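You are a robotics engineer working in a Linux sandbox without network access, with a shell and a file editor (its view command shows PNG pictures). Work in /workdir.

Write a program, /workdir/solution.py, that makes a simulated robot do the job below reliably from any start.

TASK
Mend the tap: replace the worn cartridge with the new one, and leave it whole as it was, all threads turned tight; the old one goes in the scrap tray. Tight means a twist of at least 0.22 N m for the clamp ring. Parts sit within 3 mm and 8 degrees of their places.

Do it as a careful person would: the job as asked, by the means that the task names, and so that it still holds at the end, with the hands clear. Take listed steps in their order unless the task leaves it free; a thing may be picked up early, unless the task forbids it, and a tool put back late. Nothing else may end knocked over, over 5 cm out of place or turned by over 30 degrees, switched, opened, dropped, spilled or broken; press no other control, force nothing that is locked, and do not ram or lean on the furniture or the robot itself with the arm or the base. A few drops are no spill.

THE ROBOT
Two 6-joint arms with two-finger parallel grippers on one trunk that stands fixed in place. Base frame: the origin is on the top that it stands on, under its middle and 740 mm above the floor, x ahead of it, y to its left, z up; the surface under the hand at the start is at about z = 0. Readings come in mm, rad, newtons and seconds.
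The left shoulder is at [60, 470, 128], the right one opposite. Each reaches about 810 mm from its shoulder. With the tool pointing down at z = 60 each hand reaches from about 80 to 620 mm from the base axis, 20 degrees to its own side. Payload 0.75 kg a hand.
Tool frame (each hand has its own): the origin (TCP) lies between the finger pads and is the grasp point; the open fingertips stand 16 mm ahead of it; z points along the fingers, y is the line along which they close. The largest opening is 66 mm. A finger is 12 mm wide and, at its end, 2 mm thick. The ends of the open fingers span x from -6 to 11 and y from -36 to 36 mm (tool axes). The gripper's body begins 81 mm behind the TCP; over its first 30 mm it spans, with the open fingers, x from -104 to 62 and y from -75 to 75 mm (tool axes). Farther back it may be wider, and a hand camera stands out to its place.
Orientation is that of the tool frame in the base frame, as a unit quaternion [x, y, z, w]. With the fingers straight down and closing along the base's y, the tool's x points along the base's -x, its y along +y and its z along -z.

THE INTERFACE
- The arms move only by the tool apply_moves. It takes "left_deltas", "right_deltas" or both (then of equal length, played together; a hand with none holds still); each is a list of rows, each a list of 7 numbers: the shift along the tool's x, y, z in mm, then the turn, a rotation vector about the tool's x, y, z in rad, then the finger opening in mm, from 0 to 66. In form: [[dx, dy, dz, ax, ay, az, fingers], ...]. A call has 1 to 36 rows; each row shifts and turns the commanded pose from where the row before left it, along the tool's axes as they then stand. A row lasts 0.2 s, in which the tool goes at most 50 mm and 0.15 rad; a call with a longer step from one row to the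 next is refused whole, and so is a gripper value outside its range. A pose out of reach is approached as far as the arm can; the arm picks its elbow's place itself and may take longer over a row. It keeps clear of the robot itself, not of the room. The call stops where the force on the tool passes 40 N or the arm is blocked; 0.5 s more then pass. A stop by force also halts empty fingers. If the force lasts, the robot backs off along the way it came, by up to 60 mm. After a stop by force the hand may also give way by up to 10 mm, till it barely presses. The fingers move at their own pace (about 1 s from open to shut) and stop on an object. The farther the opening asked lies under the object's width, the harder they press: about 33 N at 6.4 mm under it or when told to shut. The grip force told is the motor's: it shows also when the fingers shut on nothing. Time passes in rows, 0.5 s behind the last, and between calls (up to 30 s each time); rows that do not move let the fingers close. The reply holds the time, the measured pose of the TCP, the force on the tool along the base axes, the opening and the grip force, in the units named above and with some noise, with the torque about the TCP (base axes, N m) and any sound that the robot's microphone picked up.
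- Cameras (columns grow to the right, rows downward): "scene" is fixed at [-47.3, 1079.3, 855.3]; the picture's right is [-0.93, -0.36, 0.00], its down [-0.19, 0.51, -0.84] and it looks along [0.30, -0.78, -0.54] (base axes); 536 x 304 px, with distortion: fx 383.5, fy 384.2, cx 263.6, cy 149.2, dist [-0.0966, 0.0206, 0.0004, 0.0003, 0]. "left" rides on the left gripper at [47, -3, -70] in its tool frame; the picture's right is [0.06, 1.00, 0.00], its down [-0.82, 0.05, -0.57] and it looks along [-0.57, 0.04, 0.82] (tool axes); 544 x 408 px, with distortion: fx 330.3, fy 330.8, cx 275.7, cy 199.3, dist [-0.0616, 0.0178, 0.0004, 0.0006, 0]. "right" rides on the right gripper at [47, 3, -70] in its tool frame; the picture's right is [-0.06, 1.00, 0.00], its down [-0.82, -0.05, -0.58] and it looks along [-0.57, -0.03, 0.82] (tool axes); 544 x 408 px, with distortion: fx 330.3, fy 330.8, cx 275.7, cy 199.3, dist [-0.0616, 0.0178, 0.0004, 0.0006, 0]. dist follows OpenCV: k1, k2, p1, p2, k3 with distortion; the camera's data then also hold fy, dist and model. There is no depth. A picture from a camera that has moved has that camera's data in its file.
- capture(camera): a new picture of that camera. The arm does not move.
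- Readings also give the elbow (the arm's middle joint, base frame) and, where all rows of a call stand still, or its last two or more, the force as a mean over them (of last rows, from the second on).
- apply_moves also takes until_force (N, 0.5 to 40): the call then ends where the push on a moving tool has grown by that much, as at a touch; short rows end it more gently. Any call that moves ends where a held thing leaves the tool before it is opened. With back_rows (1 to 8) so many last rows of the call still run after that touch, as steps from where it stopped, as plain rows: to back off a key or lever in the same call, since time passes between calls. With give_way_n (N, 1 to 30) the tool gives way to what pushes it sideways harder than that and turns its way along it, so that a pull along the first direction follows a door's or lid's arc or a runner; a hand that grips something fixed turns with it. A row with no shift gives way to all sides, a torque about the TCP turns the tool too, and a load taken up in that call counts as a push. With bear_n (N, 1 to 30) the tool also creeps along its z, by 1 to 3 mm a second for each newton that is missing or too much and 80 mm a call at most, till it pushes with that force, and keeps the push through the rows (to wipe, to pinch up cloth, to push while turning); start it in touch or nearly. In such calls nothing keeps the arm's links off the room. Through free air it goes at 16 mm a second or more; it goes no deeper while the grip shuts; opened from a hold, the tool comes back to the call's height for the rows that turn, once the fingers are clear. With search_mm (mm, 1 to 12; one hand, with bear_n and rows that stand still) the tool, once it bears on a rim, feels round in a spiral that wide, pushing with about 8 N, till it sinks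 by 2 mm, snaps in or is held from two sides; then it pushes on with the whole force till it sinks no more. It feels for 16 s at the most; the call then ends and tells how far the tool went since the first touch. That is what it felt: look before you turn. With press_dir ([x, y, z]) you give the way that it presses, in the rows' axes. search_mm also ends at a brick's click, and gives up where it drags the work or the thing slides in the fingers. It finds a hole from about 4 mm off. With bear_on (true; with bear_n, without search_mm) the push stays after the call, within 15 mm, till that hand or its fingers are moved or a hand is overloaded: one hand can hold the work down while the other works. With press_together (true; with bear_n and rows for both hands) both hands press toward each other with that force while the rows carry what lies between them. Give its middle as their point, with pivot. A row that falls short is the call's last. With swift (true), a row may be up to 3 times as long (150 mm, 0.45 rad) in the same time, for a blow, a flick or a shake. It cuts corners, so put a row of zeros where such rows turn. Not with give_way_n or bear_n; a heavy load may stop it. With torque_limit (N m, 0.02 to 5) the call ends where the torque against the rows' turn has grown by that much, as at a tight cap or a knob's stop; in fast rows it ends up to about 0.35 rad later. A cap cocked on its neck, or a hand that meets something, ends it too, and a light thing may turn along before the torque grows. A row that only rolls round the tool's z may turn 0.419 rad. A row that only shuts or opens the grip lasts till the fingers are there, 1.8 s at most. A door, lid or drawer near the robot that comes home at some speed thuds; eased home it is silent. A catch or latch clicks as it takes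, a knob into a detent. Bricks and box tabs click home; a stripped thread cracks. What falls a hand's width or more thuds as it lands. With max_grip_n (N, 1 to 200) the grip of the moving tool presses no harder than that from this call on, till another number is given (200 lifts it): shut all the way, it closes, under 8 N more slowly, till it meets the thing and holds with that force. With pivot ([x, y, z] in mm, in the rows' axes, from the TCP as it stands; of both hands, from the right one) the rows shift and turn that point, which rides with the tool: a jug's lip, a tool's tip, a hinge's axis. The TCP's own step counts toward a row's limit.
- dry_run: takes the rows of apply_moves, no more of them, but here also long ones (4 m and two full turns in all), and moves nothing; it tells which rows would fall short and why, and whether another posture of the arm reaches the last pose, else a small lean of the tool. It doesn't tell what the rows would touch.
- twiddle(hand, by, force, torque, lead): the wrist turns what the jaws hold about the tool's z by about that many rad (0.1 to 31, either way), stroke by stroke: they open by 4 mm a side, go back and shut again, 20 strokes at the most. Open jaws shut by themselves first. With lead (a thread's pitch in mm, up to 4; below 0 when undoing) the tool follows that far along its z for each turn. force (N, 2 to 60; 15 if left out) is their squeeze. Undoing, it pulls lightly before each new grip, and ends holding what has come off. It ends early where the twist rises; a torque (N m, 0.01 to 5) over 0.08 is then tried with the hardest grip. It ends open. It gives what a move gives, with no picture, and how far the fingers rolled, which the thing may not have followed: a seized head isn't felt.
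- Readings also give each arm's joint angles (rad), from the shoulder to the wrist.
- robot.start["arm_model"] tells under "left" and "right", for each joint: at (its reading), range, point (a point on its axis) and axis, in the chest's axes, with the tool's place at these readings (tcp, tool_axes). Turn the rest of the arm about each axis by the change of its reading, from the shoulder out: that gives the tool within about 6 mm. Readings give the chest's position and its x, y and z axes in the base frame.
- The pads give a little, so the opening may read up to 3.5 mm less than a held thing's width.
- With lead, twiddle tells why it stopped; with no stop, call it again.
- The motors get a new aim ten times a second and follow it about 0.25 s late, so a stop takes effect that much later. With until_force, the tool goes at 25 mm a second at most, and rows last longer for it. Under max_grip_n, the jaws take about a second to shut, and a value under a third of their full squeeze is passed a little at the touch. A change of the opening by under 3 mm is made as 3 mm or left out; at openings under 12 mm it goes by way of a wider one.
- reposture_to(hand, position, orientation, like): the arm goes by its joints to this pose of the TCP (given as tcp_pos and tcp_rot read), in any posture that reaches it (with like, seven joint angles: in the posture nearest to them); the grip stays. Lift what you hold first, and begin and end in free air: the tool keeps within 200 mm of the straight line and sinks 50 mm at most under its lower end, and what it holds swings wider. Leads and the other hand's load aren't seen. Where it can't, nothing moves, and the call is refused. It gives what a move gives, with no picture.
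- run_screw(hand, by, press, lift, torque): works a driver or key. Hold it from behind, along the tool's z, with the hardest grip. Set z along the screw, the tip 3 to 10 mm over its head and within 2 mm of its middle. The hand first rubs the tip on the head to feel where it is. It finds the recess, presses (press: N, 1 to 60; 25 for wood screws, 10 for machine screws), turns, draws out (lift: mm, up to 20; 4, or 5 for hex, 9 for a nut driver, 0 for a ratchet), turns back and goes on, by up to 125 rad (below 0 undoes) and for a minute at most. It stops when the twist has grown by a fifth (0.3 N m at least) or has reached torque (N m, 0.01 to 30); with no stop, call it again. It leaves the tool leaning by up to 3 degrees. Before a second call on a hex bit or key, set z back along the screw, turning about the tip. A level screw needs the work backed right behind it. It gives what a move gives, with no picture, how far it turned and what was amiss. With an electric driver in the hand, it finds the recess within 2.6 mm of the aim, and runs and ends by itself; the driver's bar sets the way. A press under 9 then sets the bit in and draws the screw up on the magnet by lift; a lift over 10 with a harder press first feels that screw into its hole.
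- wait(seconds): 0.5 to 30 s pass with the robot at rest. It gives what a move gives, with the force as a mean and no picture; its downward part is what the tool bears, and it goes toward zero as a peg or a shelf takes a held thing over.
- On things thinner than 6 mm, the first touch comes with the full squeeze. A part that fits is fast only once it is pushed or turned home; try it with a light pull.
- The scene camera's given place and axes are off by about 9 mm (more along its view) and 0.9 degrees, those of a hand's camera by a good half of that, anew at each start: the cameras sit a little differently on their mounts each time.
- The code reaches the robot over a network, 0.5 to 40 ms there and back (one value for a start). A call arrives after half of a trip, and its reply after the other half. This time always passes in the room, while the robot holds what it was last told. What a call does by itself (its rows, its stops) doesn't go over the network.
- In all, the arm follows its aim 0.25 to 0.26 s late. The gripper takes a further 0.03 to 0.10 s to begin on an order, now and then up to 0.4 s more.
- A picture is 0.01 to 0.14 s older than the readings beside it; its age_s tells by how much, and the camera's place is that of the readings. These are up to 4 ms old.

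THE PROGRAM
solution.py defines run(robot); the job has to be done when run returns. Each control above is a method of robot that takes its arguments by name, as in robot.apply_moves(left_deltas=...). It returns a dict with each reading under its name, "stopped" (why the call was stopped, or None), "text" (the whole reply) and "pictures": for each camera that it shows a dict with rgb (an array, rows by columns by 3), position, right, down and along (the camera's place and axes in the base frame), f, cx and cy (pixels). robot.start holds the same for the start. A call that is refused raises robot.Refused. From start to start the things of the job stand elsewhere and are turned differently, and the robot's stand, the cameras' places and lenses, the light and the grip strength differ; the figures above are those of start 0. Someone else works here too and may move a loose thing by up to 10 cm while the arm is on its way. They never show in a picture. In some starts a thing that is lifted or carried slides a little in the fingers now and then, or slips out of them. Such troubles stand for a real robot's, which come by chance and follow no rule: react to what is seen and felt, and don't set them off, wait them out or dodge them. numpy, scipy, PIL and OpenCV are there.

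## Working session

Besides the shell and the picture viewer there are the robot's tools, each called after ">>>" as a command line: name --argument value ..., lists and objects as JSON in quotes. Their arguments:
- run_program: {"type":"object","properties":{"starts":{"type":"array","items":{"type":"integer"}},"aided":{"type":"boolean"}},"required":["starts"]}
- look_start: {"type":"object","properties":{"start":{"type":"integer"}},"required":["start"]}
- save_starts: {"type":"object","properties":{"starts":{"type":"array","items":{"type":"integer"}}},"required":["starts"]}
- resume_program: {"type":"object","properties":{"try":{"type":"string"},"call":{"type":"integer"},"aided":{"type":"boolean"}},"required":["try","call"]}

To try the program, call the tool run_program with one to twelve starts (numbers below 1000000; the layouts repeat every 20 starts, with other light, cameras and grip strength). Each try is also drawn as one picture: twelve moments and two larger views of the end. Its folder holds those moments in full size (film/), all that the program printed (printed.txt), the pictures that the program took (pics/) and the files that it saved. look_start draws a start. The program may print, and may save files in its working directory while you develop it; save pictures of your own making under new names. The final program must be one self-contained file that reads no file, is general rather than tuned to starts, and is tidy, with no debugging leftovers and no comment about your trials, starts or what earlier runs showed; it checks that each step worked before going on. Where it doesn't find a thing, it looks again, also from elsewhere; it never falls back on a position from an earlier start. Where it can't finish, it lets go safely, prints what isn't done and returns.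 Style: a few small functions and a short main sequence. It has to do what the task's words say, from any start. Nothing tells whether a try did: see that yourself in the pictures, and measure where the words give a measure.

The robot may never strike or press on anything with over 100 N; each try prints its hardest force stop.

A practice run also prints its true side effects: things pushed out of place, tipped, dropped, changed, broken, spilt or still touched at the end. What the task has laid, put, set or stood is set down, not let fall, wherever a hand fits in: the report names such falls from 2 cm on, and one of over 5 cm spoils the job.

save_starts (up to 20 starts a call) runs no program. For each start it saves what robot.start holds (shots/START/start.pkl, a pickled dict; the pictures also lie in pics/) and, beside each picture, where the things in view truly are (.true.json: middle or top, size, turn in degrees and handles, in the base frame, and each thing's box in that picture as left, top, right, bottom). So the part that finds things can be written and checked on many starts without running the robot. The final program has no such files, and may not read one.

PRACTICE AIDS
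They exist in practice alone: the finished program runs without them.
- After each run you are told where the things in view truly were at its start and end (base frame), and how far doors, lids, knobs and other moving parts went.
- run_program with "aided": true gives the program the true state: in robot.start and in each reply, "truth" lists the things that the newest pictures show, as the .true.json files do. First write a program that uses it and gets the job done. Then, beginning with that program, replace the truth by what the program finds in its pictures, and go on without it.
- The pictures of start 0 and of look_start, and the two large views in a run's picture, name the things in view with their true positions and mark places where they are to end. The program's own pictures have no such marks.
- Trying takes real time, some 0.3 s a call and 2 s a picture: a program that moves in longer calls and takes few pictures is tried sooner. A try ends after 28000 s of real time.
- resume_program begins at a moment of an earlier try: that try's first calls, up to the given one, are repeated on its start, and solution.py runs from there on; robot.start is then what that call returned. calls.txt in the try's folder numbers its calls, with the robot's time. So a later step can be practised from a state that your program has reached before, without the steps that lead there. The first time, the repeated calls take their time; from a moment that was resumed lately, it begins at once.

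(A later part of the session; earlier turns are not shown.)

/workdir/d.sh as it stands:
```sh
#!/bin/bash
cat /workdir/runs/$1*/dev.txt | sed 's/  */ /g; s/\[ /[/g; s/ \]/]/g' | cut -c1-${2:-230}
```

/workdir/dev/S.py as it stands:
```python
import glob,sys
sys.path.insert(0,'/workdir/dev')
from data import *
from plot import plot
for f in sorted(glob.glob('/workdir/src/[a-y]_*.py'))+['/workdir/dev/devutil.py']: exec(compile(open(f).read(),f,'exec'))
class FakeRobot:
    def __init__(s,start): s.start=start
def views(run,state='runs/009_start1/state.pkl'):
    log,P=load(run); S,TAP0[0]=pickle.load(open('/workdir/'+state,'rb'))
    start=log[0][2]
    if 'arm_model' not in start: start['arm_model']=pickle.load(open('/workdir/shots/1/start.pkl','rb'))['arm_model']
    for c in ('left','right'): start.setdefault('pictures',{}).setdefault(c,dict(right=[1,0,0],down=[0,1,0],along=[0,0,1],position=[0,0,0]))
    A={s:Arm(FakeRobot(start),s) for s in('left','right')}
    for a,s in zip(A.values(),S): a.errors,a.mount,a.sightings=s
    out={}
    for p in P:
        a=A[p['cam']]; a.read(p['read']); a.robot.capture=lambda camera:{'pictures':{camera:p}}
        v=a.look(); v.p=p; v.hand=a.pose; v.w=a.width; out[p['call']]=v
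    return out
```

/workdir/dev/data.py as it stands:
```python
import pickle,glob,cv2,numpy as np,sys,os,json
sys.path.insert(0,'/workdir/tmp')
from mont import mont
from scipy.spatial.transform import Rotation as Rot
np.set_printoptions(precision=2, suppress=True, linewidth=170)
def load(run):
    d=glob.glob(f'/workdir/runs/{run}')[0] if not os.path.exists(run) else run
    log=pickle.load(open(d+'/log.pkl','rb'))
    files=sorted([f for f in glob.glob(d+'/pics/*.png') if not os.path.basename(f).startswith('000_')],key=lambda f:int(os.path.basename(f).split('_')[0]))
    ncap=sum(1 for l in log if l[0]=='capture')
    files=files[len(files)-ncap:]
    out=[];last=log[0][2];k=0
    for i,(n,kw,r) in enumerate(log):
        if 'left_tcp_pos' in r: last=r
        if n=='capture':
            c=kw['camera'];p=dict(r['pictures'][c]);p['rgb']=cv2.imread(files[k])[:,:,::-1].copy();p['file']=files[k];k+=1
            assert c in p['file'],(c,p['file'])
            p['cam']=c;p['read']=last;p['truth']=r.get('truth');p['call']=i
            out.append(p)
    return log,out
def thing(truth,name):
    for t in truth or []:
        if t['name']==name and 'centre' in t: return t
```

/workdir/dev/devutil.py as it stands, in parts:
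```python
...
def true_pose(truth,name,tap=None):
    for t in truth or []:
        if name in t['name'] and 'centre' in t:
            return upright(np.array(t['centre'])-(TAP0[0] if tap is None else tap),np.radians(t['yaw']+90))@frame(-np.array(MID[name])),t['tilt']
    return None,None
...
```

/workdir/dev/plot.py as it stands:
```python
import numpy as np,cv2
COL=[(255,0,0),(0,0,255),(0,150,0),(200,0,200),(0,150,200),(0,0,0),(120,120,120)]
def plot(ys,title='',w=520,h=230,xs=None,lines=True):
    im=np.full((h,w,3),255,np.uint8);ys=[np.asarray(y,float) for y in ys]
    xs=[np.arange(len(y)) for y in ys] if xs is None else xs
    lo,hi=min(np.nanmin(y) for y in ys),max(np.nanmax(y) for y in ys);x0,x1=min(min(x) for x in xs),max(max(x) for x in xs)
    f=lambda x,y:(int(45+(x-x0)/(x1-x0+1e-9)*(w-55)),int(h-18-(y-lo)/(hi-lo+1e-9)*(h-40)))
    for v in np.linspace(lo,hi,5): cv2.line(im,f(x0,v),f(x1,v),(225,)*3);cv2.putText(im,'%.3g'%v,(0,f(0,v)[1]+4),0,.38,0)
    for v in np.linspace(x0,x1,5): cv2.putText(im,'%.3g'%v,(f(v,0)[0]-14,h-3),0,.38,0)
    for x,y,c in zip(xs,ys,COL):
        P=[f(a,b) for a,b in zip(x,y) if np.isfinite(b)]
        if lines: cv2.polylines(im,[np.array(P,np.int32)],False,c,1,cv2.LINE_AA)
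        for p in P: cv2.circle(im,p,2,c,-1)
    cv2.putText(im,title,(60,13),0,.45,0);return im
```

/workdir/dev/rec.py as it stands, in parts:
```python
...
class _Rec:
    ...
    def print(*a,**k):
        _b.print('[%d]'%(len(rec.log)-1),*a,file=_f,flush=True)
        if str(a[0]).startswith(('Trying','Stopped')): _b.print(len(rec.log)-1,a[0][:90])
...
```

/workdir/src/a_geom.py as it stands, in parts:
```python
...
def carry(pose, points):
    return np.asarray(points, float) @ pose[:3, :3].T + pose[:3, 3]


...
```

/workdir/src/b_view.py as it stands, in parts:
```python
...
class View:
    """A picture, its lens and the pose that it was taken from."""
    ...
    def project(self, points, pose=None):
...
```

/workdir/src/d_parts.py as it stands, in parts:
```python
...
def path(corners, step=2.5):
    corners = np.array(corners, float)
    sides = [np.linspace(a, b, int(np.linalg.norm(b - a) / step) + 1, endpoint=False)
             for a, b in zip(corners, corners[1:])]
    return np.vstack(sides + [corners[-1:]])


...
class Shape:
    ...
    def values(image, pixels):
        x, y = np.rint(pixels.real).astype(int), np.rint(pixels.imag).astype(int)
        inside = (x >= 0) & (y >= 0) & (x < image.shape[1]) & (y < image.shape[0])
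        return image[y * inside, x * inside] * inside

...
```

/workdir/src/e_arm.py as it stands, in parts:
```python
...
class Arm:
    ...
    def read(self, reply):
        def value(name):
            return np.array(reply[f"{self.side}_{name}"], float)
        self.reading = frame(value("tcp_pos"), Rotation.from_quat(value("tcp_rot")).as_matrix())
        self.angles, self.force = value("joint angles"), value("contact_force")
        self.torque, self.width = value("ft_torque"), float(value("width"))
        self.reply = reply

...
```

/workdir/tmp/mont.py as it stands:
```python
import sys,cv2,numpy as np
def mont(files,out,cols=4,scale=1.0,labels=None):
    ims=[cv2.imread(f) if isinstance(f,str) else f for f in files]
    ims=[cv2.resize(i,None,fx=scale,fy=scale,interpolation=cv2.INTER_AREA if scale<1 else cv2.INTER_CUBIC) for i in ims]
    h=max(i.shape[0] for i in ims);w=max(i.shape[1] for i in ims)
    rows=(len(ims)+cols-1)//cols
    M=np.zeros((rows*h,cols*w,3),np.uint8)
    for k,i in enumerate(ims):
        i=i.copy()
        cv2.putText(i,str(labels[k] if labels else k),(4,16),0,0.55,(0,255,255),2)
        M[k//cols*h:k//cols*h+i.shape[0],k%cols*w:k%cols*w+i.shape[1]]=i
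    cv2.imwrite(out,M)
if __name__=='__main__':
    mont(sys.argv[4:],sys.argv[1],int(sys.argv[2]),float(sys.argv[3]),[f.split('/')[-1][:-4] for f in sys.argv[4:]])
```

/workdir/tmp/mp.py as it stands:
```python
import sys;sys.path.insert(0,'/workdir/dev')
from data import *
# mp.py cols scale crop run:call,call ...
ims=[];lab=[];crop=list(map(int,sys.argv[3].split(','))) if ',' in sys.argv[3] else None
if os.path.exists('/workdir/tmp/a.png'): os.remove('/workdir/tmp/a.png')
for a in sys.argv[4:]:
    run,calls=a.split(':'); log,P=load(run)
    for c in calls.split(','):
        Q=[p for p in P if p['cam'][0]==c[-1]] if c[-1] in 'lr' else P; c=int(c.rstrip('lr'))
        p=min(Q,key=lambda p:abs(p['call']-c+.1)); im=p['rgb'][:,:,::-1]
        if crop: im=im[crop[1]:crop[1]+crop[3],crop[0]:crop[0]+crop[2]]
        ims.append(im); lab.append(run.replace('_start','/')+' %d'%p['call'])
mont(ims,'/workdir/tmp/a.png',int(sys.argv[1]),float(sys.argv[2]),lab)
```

```bash
cd /workdir && ./d.sh 019 190 | grep -v " plate " | sed 's/ T \[[^]]*\]//; s/ gf .*//'
```

```text
[2] find_tap right 0.6575191 [348. 90. 0.] [3.27 3.43 1.11] [0.41 -0.26 -0.62]
[4] find_tap left 0.7134289 [357. 102. 0.] [-5.5 -1.66 1.68] [0.19 0.1 -0.16]
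[6] learn [347.01 93.52 0.03] [-1.8 0. 0.1 0.08 1.71 0.19 -0.] left [0.45 0.31 0.1] [-0.07 0.13 -0.02]
[8] learn [346.13 94.56 0.03] [-1.45 0. 0.02 0.07 1.81 0.29 0.39] left [0.18 -0.04 0.52] [-0.11 0.05 0.]
[12] learn [345.84 94.3 -0.03] [-1.3 0. 0.03 -0.02 1.86 0.32 0.51] left [2.69 -0.7 0.97] [0.2 0.62 -0.06]
[14] learn [345.31 93.97 -0.04] [-1.35 0. 0.04 -0.03 1.92 0.35 0.48] left [0.88 0.68 -0.29] [-0.12 0.18 0.06]
[16] learn [344.86 92.82 -0.24] [-1.09 0. 0.17 -0.22 2.08 0.4 0.72] left [1.84 0.24 1.63] [0.06 0.39 -0.21]
[18] learn [343.81 93.42 0.3] [-0.94 0. 0.4 -0.71 2.13 0.88 0.88] left [3.6 -2.62 -9.18] [-0.23 -0.45 0.03]
[24] learn [348.35 104.96 0.03] [1.04 0. -0.01 -0.04 0.72 -0.52 -0.03] left [-0.08 -0.36 -0.63] [0.13 -0.04 -0.]
[26] learn [350.64 105.42 0.09] [0.48 0. 0.07 -0.01 0.69 -0.83 0.53] left [-0.17 0.12 -0.22] [0.07 -0.07 0.]
[30] learn [354.16 105.19 0.07] [0.28 0. 0.06 0.19 0.27 -1.11 0.71] left [0.83 14.01 -8.92] [-2.42 -2.39 -1.26]
[33] learn [352.75 103.04 0.14] [-0.03 0. 0.09 -0.11 0.36 -0.53 1.04] left [0.54 0.12 0.56] [-0.05 -0.03 -0.08]
[44] blue [-43.01 -160.35 0.] 27.38445281982422 23.09506607055664 0.15934205391688677
[44] blue [-46.16 -156.39 0.] 29.7869873046875 22.923368453979492 -0.011054071312622205
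[44] blue [-34.9 -144.44 0.] 34.362064361572266 30.871950149536133 0.1364873801942706
[44] blue [-42.42 -138.85 0.] 40.82856369018555 29.62197494506836 0.03462205900097874
[44] blue [-45.06 -129.88 0.] 53.67083740234375 26.746849060058594 0.12216621596976912
[44] blue [-49.37 -174.21 0.] 37.7211799621582 28.068628311157227 0.09363463876669724
[44] blue [-47.05 -172.82 0.] 37.818904876708984 29.064685821533203 0.1481003084430443
[44] blue [-45.9 -151.7 0.] 66.68963623046875 27.21066665649414 0.056999997600075535
[44] KEEP 44
[44] tray [-164.56 -207.59 0.] new [-44.77 -156.29 0.]
[44] BRING lever table left
[48] locate lever l 0.45 [1.9 1. 138.8] tilt [-2.3 -1.1] ERR [1.2 0.7 -1.4] yaw -0 | true tilt 2 
[54] settle 6 [0.87 -1.84 5.14] [-0.28 -0.18 0.17]
[56] held lever l 0.44 [2. 0.6 138.7] tilt [-1.3 -0.7] ERR [1.6 -0.2 -2.] yaw 0 | true tilt 2 hand [-0.9 0.2 18.]
[57] held lever l 0.43 [2.1 0.5 138.8] tilt [-1.6 -0.4] ERR [1.6 -0.2 -2.] yaw 0 | true tilt 2 hand [-1. 0.1 17.8]
[58] lift l t 74.1 p [0.1 1.56 191.3] tilt [0.4 0.53] yaw -0.4 F [-3. 1.9 -6.9] w 41.9
[59] held lever l 0.45 [0.8 1.7 173.5] tilt [-1. -0.7] ERR [1.5 0.2 -2.] yaw -0 | true tilt 2 hand [-0.9 0.1 17.8]
[61] held lever l 0.47 [-20. 126.9 36.3] tilt [-0.7 0.9] ERR [1.8 -0.9 -1.1] yaw 0 | true tilt 2 hand [-0.9 -0.1 17.6]
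[63] settle 2 [0.32 0.21 0.62] [0.01 -0.01 -0.12]
[64] lower l t 82.9 p [-30.76 130.02 21.09] tilt [-0.07 1.88] yaw -0.3 F [1.7 -1.6 4.] w 41.9
[65] lower l t 83.9 p [-30.09 129.96 16.36] tilt [-0.06 1.87] yaw -0.4 F [0. -1. 5.9] w 41.9
[66] lower l t 84.8 p [-29.9 129.86 16.16] tilt [-0.17 1.76] yaw 0.1 F [-1.3 0. 19.3] w 41.9
[67] held lever l 0.46 [-29.3 129.9 -1.7] tilt [-0.4 -0.2] ERR [2.6 -0.8 -1.9] yaw 0 | true tilt 0 hand [-1.2 0.1 17.8]
[69] KEEP 69
[69] BRING shroud table left
[73] locate shroud l 0.57 [0.3 0.3 93.6] tilt [0.9 -0.] ERR [0.7 0.3 1.6] yaw 0 | true tilt 0 
[75] settle 2 [-0.5 -0.72 1.6] [-0.06 -0.16 0.21]
[77] held shroud l 0.51 [1.4 -0.3 92.7] tilt [0.5 0.2] ERR [1.6 -0.2 0.7] yaw -0 | true tilt 0 hand [1.3 -0.1 33.8]
[78] held shroud l 0.50 [1.4 -0.2 92.6] tilt [0.6 0.1] ERR [1.6 -0.2 0.6] yaw -0 | true tilt 0 hand [1.4 -0.1 33.9]
[79] !! pop
[79] lift l t 103.3 p [0.59 0.05 200.2] tilt [1.09 1.1] yaw -0.4 F [-1.2 2.9 -5.4] w 48.0
[80] held shroud l 0.53 [-1.1 0.7 166.2] tilt [1.1 -1.2] ERR [1.3 0.2 0.2] yaw -0 | true tilt 1 hand [1. 0. 34.]
[81] lift l t 104.7 p [0.27 0.52 213.28] tilt [0.98 0.97] yaw -0.5 F [-3.5 3.9 -6.7] w 48.0
[82] held shroud l 0.53 [-1.3 1.1 179.3] tilt [0.9 -1.1] ERR [2. 0.7 0.3] yaw -0 | true tilt 1 hand [1. 0. 34.]
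[84] held shroud l 0.56 [-18.1 216.9 34.7] tilt [-0.4 1.] ERR [1.7 0.3 0.7] yaw -0 | true tilt 1 hand [1. -0. 33.9]
[86] settle 2 [-0.63 -0.86 -0.21] [-0.01 0.33 0.14]
[87] lower l t 113.9 p [-28.23 221.16 38.67] tilt [0.01 -0.18] yaw -0.6 F [1.4 -1.1 4.] w 48.0
[88] lower l t 114.8 p [-27.6 220.47 34.95] tilt [0.02 -0.18] yaw -0.6 F [0.1 2.2 10.8] w 48.0
[89] held shroud l 0.60 [-28.6 220.6 1.1] tilt [-0.1 -0.2] ERR [2.3 -0.5 1.1] yaw 0 | true tilt 0 hand [1.1 0.1 33.9]
[91] KEEP 91
[91] BRING ring table left
[94] locate ring l 0.47 [0.6 0.3 100.2] tilt [0.2 -0.5] ERR [0.7 0.2 2.2] yaw 0 | true tilt 0 
[99] settle 5 [-0.77 0.27 1.91] [-0.31 -0.17 -0.37]
[104] stroke l t 139.5 p [-1.11 0.4 125.02] tilt [-0.08 -0.02] yaw 170.3 F [10.5 -12.8 0.7] w 43.1
[111] stroke l t 154.1 p [-0.73 0.17 128.04] tilt [-0.21 -0.12] yaw 170.5 F [-7.5 10. 0.2] w 42.6
[116] stroke l t 167.5 p [0.18 0.21 126.41] tilt [0.03 -0.02] yaw 170.6 F [0.7 0.5 0.7] w 42.4
[120] stroke l t 180.0 p [-1.75 0.4 126.41] tilt [0.28 0.07] yaw 170.5 F [-2.9 3.2 0.3] w 42.7
[129] pull l t 196.7 p [4.55 -1.05 137.03] tilt [-0.06 -0.06] yaw -0.0 F [-9. 11.4 -5.1] w 42.2
[130] pull l t 197.6 p [4.42 -1.83 142.02] tilt [-0.17 -0.05] yaw -0.1 F [-9.1 9. -5.3] w 42.2
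[132] held ring l 0.46 [0.9 -2.1 113.5] tilt [1.9 0.3] ERR [1.4 0. 1.5] yaw -0 | true tilt 1 hand [3.6 -0.2 28.6]
[133] held ring l 0.44 [1. -2. 113.4] tilt [1.7 0.2] ERR [1.5 0. 1.4] yaw -0 | true tilt 1 hand [3.4 -0.1 28.7]
[134] lift l t 202.0 p [2.5 -2.75 202.07] tilt [0.17 0.19] yaw -0.3 F [-1.6 2.8 -6.4] w 42.2
[135] held ring l 0.52 [-0.8 -2.8 173.2] tilt [1.6 -0.] ERR [0.7 0.2 1.2] yaw -0 | true tilt 1 hand [3.2 -0.2 28.8]
[137] held ring l 0.53 [72.1 125.6 44.9] tilt [-1.3 1.4] ERR [1.7 0. 0.9] yaw -0 | true tilt 2 hand [2.9 0. 29.]
[138] settle 1 [2.25 -0.63 -0.28] [-0.34 0.47 0.33]
[139] lower l t 208.5 p [61.33 130.44 32.87] tilt [0.11 -1.71] yaw -0.6 F [1.1 -1.4 3.4] w 42.2
[140] lower l t 209.4 p [62.42 130.77 29.53] tilt [0.12 -1.72] yaw -0.6 F [-1. 0.5 6.5] w 42.2
[141] lower l t 210.4 p [62.66 130.66 29.35] tilt [0.12 -1.95] yaw -0.5 F [0.6 0.1 15.5] w 42.1
[142] held ring l 0.55 [60.4 130.6 0.4] tilt [-0.2 0.] ERR [1.3 0.6 0.4] yaw -0 | true tilt 0 hand [3.3 -0.1 28.9]
[144] KEEP 144
[144] BRING worn cartridge tray left
[147] locate worn l 0.40 [1.7 0.5 93.9] tilt [-0.7 -0.1] ERR [1.8 0.4 2.1] yaw 2 | true tilt 0 
[152] settle 5 [-0.46 0.83 0.08] [0.06 -0.07 -0.05]
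[154] held worn l 0.29 [1.2 -0.2 93.] tilt [0.7 -0.5] ERR [1.1 -0.5 1.3] yaw -2 | true tilt 1 hand [2.2 0.6 64.2]
[155] held worn l 0.30 [0.7 0.2 89.4] tilt [3. -0.8] ERR [2. -0.3 -2.3] yaw -0 | true tilt 1 hand [2.7 1. 67.8]
[156] lift l t 233.4 p [0.88 0.76 190.09] tilt [0.63 0.65] yaw -0.1 F [0.3 0. -5.6] w 7.9
[157] held worn l 0.19 [-1.2 2.4 120.4] tilt [3.3 -1.1] ERR [2.2 0.6 -4.4] yaw 3 | true tilt 1 hand [1.3 0.8 69.7]
[159] held worn l 0.37 [-198.8 -92.3 42.6] tilt [-4.7 0.8] ERR [1. -1.8 1.6] yaw -0 | true tilt 5 hand [0.4 -0. 64.5]
[160] settle 1 [-3.64 0.14 -1.62] [-0.03 0.33 -0.6]
[161] lower l t 239.9 p [-194.83 -94.61 68.93] tilt [-0.04 0.7] yaw 3.5 F [0.4 -2.5 4.3] w 7.8
[162] lower l t 240.8 p [-194.68 -95.63 65.83] tilt [-0.16 0.69] yaw 3.6 F [1.5 -5.8 10.7] w 7.8
[163] held worn l 0.34 [-196.3 -95.7 0.8] tilt [0.4 -0.1] ERR [1.4 -1.8 1.1] yaw -2 | true tilt 1 hand [0.8 0.2 65.]
[165] BRING worn cartridge tray right
[170] locate worn r 0.38 [-198.1 -95.9 2.5] tilt [0. 0.] ERR [-1.6 -2. 2.7] yaw 0 | true tilt 0 
[173] locate worn r 0.44 [-197.5 -95.5 0.2] tilt [0. 0.] ERR [-1. -1.6 0.4] yaw -1 | true tilt 0 
[175] settle 2 [-0.89 0.39 -1.98] [0.18 0.25 0.22]
[176] locate worn r 0.41 [-197.7 -95.4 0.1] tilt [0. 0.] ERR [-1.2 -1.5 0.4] yaw -0 | true tilt 0 
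[178] held worn r 0.31 [-196.8 -96.5 2.] tilt [-1.9 0.1] ERR [-1.4 -1.5 2.2] yaw 1 | true tilt 0 hand [2.4 -0.1 62.8]
[182] held worn r 0.34 [-158.6 -206.8 48.] tilt [-1.9 -2.] ERR [-1.2 -1. 3.2] yaw -0 | true tilt 2 hand [1.9 -0.1 61.6]
[183] settle 1 [0.93 1.84 2.3] [0.2 -0.17 -0.03]
[184] lower r t 268.5 p [-158.33 -215.15 69.19] tilt [-0.18 3.14] yaw 3.7 F [1.4 2.3 4.2] w 7.8
[185] lower r t 269.4 p [-157.83 -213.95 68.9] tilt [0.28 3.04] yaw 3.7 F [0.4 1.5 14.8] w 7.8
[186] held worn r 0.35 [-164.7 -214.7 4.9] tilt [3.5 0.6] ERR [-0.1 -1.4 0.2] yaw 1 | true tilt 3 hand [3.5 -0.8 64.3]
[188] KEEP 188
[188] BRING new cartridge tap right
[190] locate new r 0.11 [-46.3 -158.5 1.5] tilt [0. 0.] ERR [-3.6 0.2 1.8] yaw -178 | true tilt 0 
[191] locate new r 0.11 [-46. -158.5 0.] tilt [0. 0.] ERR [-3.3 0.2 0.2] yaw -179 | true tilt 0 
[193] locate new r 0.08 [-48.5 -159.1 1.6] tilt [0. 0.] ERR [-3.5 0. 1.8] yaw 80 | true tilt 0 
[194] locate new r 0.14 [-54.7 -156.3 0.] tilt [0. 0.] ERR [-10.5 3.2 0.3] yaw 108 | true tilt 0 
[196] locate new r 0.02 [-46.1 -158.1 1.9] tilt [0. 0.] ERR [-1.3 1.2 2.2] yaw 89 | true tilt 0 
[197] locate new r 0.04 [-45.8 -158.6 0.] tilt [0. 0.] ERR [-3.2 -0. 0.2] yaw -174 | true tilt 0 
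[199] locate new r 0.03 [-45.1 -158.4 -0.7] tilt [0. 0.] ERR [-2.4 0.4 -0.5] yaw 177 | true tilt 0 
[200] locate new r 0.01 [-45.3 -158.9 0.] tilt [0. 0.] ERR [-2.6 -0.1 0.3] yaw 179 | true tilt 0 
[202] locate new r -0.22 [-42.1 -158.8 -2.3] tilt [0. 0.] ERR [0.5 -0.6 -2.] yaw -160 | true tilt 0 
[203] locate new r -0.18 [-20.6 -172.7 0.] tilt [0. 0.] ERR [24.2 -16. 0.2] yaw -30 | true tilt 0 
[203] Trying again: the new cartridge is nowhere to be seen
[203] Stopped, as the new cartridge is nowhere to be seen. Not done: new cartridge to the tap, ring to the tap, shroud to the tap, lever to the tap
```

```bash
cd /workdir && ./d.sh 019 190 | grep " plate "; python3 tmp/mp.py 3 1 - 019_start3:10,12,18,28,30,33,190,193,196; python3 - <<'E'
import sys;sys.path.insert(0,'/workdir/dev')
from data import *
log,P=load('019_start3')
for i in range(46,56):
    r=log[i][2]
    if 'left_tcp_pos' in r: print(i,r['left_tcp_pos'],r['left_contact_force'],r['left_joint angles'])
E
```

```text
[6] plate 205 205 4 [9.15 -0.15 0.33] [-0.65 1.74 1.46] -0.39 0.14
[8] plate 178 178 3 [2.7 4.43 1.34] [-0.16 0.14 0.03] -0.38 0.11
[10] plate 62 62 0 [-31.25 28.18 -35.42] [-6.33 -9.72 -2.76] -0.01 0.14
[12] plate 168 170 2 [2.93 1.17 1.52] [0.14 0.63 -0.08] -0.07 0.14
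[14] plate 98 98 2 [1.45 1.09 -0.51] [-0.14 0.24 0.07] -0.44 0.09
[16] plate 232 232 2 [3.78 0.74 2.05] [-0.06 0.48 -0.23] 0.20 0.15
[18] plate 176 205 2 [5.01 -3.65 -8.77] [-0.09 -0.27 0.06] -0.25 0.20
[24] plate 167 167 2 [-5.43 -9.95 -0.89] [0.94 0.3 -0.74] 0.10 0.10
[26] plate 231 234 2 [1.39 -3.73 -1.34] [0.21 -0.21 -0.] 0.13 0.15
[28] plate 147 148 1 [16.97 -12.48 -7.01] [1.96 2.06 1.01] -0.28 0.21
[30] plate 185 194 2 [-9.1 13.26 -9.51] [-2.54 -2.8 -1.2] -0.14 0.32
[33] plate 239 239 2 [2.16 1.98 2.] [-0.24 0.22 -0.1] 0.13 0.20
46 [234.5, 343.9, 271.5] [-1.6, 1.4, -3.6] [0.641, -0.48, 0.0, 1.885, -0.016, 1.712, -1.136]
47 [351.0, 97.7, 213.0] [-8.8, 12.6, -5.6] [0.923, 0.412, 0.0, 1.047, -0.04, 1.684, 0.888]
49 [354.9, 95.9, 166.0] [1.8, -3.8, 4.3] [0.92, 0.412, 0.0, 1.204, -0.038, 1.517, 0.897]
50 [352.4, 97.5, 155.3] [5.7, -10.4, 3.2] [0.923, 0.412, 0.0, 1.239, -0.042, 1.491, 0.888]
51 [354.5, 98.3, 157.0] [7.6, -11.3, 2.3] [0.916, 0.412, 0.0, 1.234, -0.037, 1.494, 0.883]
52 [350.9, 97.8, 160.8] [7.7, -11.6, 3.2] [0.923, 0.4, 0.0, 1.241, -0.038, 1.492, 0.894]
53 [353.2, 97.6, 165.7] [5.0, -7.1, 4.2] [0.918, 0.4, 0.0, 1.225, -0.035, 1.503, 0.883]
54 [351.4, 99.6, 156.7] [5.7, -7.9, 1.1] [0.92, 0.4, 0.0, 1.255, -0.037, 1.484, 0.885]
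55 [350.9, 98.1, 156.7] [7.6, -9.0, 0.7] [0.922, 0.4, 0.0, 1.255, -0.033, 1.478, 0.885]
```

View /workdir/tmp/a.png

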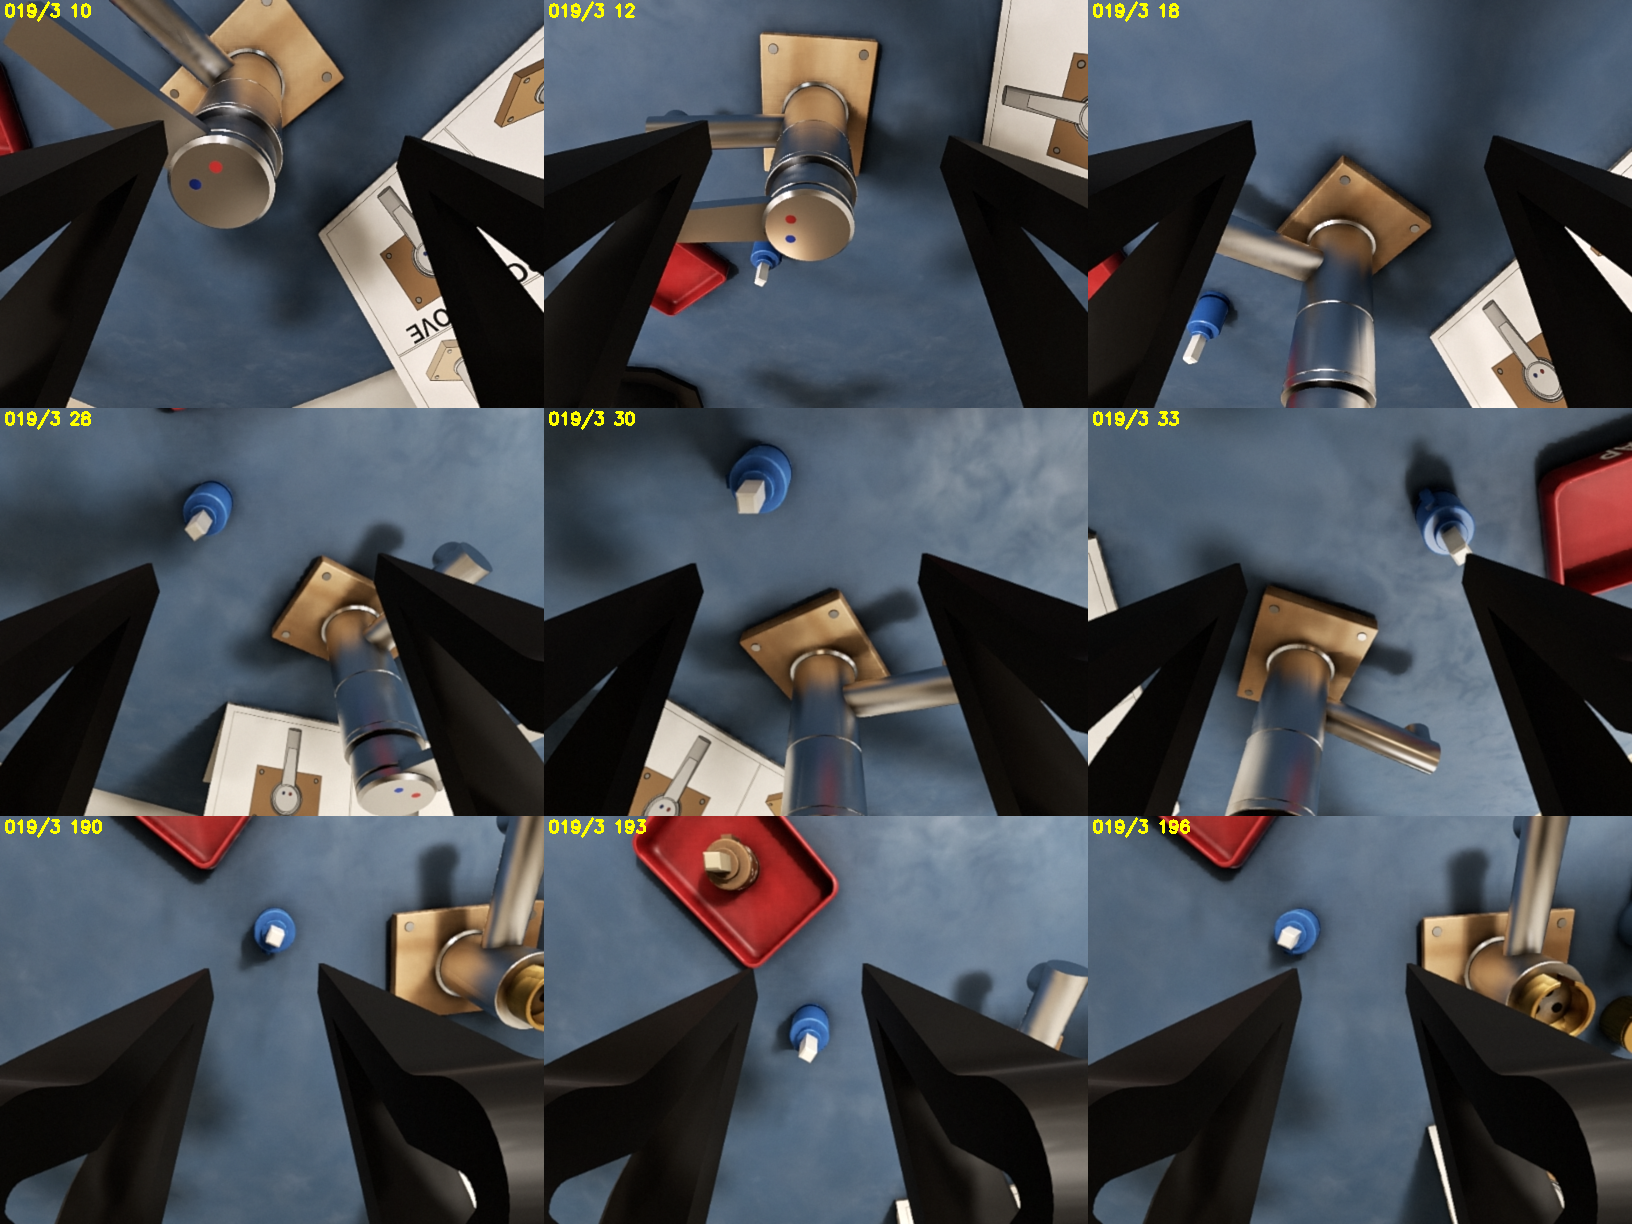

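```bash
cd /workdir && cat > tmp/t12.py <<'E'
import sys,time;sys.path.insert(0,'/workdir/dev')
exec(open('/workdir/dev/S.py').read())
from scipy import ndimage as ni
# colour of table and cartridge in start pictures
rows=[]
for i in range(20):
    S=pickle.load(open(f'shots/{i}/start.pkl','rb'))
    for c in('left','right'):
        v=View(S['pictures'][c],np.eye(4)); r,g,b=v.red+6,v.green+6,v.blue+6
        d=json.load(open(glob.glob(f'shots/{i}/**/*{c}.true.json',recursive=True)[0])); d=d if isinstance(d,list) else d['things']
        t=[t for t in d if t['name']=='new cartridge']; m=(b>1.15*r)&(b>45); box=np.zeros_like(m)
        if t: x0,y0,x1,y1=map(int,t[0]['box']); box[max(0,y0):y1,max(0,x0):x1]=1
        m&=~box; med=[np.median(a[m]) for a in(r,g,b)]
        R,G,B=r/med[0],g/med[1],b/med[2]
        f=(B-R)/(B*.5+.5)
        print(i,c[0],np.array(med).round(),'b/r %.2f'%(med[2]/med[0]),'table f',np.percentile(f[m],[1,99,99.9]),'cart',np.percentile(f[box],[60,70,80,95]) if t else '')
V=views('019_start3','runs/019_start3/state.pkl');V2=views('013_start1');ims=[]
for v in (V[190],V[33],V[18],V2[6],V2[13],V2[27]):
    r,g,b=v.red+6,v.green+6,v.blue+6; m=(b>1.15*r)&(b>45); med=[np.median(a[m]) for a in(r,g,b)];R,G,B=r/med[0],g/med[1],b/med[2]
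    f=(B-R)/(B*.5+.5); x,y=v.project(carry(true_pose(v.p['truth'],'new',np.array([350 if v in V.values() else 300,100,0]))[0],(0,0,35))).astype(int)
    x,y=max(x,70),max(y,70); o=np.dstack([f>.12,f>.2,f>.3]).astype(np.uint8)*255
    ims.append(np.vstack([a[y-70:y+70,x-70:x+70] for a in(v.p['rgb'][:,:,::-1],o)]))
mont(ims,'tmp/a.png',6,1.7)
E
python3 tmp/t12.py | sed 's/  */ /g' | awk 'NR%2==1 || /cart \[/'
```

```text
0 l [ 69. 87. 114.] b/r 1.65 table f [-0.19 0.06 0.13] cart [0.45 0.52 0.57 0.63]Traceback (most recent call last):
  File "/workdir/tmp/t12.py", line 12, in <module>
    if t: x0,y0,x1,y1=map(int,t[0]['box']); box[max(0,y0):y1,max(0,x0):x1]=1
                              ~~~~^^^^^^^
KeyError: 'box'
```

```bash
cd /workdir && sed -i "s/if t\['name'\]=='new cartridge'\]/if t['name']=='new cartridge' and 'box' in t]/" tmp/t12.py; python3 tmp/t12.py | sed 's/  */ /g' | awk 'NR%3==1 || /cart \[/'
```

```text
0 l [ 69. 87. 114.] b/r 1.65 table f [-0.19 0.06 0.13] cart [0.45 0.52 0.57 0.63]
1 l [ 81. 101. 129.] b/r 1.60 table f [-0.15 0.05 0.08] cart [0.43 0.49 0.54 0.6 ]
1 r [ 79. 100. 134.] b/r 1.70 table f [-0.13 0.05 0.06] cart 
3 l [ 74. 89. 107.] b/r 1.44 table f [-0.12 0.05 0.3 ] cart [0.46 0.55 0.6 0.68]
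3 r [ 86. 103. 120.] b/r 1.39 table f [-0.1 0.06 0.1 ] cart [0.42 0.48 0.52 0.56]
4 l [ 62. 86. 116.] b/r 1.87 table f [-0.79 0.12 0.43] cart [0.57 0.6 0.63 0.66]
4 r [ 58. 80. 105.] b/r 1.81 table f [-0.11 0.06 0.08] cart 
6 l [ 72. 99. 128.] b/r 1.79 table f [-0.19 0.05 0.3 ] cart 
7 r [ 75. 99. 130.] b/r 1.74 table f [-0.29 0.06 0.07] cart 
8 l [ 65. 85. 110.] b/r 1.70 table f [-0.14 0.07 0.09] cart [0.48 0.52 0.57 0.64]
9 l [ 70. 89. 112.] b/r 1.61 table f [-0.14 0.06 0.09] cart 
10 r [ 84. 103. 120.] b/r 1.42 table f [-0.1 0.06 0.1 ] cart [0.43 0.48 0.5 0.54]
12 l [ 63. 79. 101.] b/r 1.60 table f [-0.19 0.08 0.1 ] cart 
13 l [57. 75. 93.] b/r 1.63 table f [-0.3 0.08 0.31] cart [0.49 0.55 0.57 0.61]
13 r [46. 62. 78.] b/r 1.69 table f [-0.22 0.09 0.12] cart [0.53 0.57 0.6 0.66]
15 l [ 66. 85. 105.] b/r 1.60 table f [-0.2 0.08 0.4 ] cart 
16 r [ 92. 121. 154.] b/r 1.68 table f [-0.21 0.06 0.11] cart 
18 l [ 92. 117. 145.] b/r 1.58 table f [-0.11 0.05 0.07] cart 
19 l [ 58. 78. 102.] b/r 1.76 table f [-0.28 0.07 0.12] cart [0.55 0.6 0.64 0.69]
19 r [ 69. 91. 118.] b/r 1.72 table f [-0.29 0.07 0.17] cart [0.48 0.52 0.55 0.58]
```

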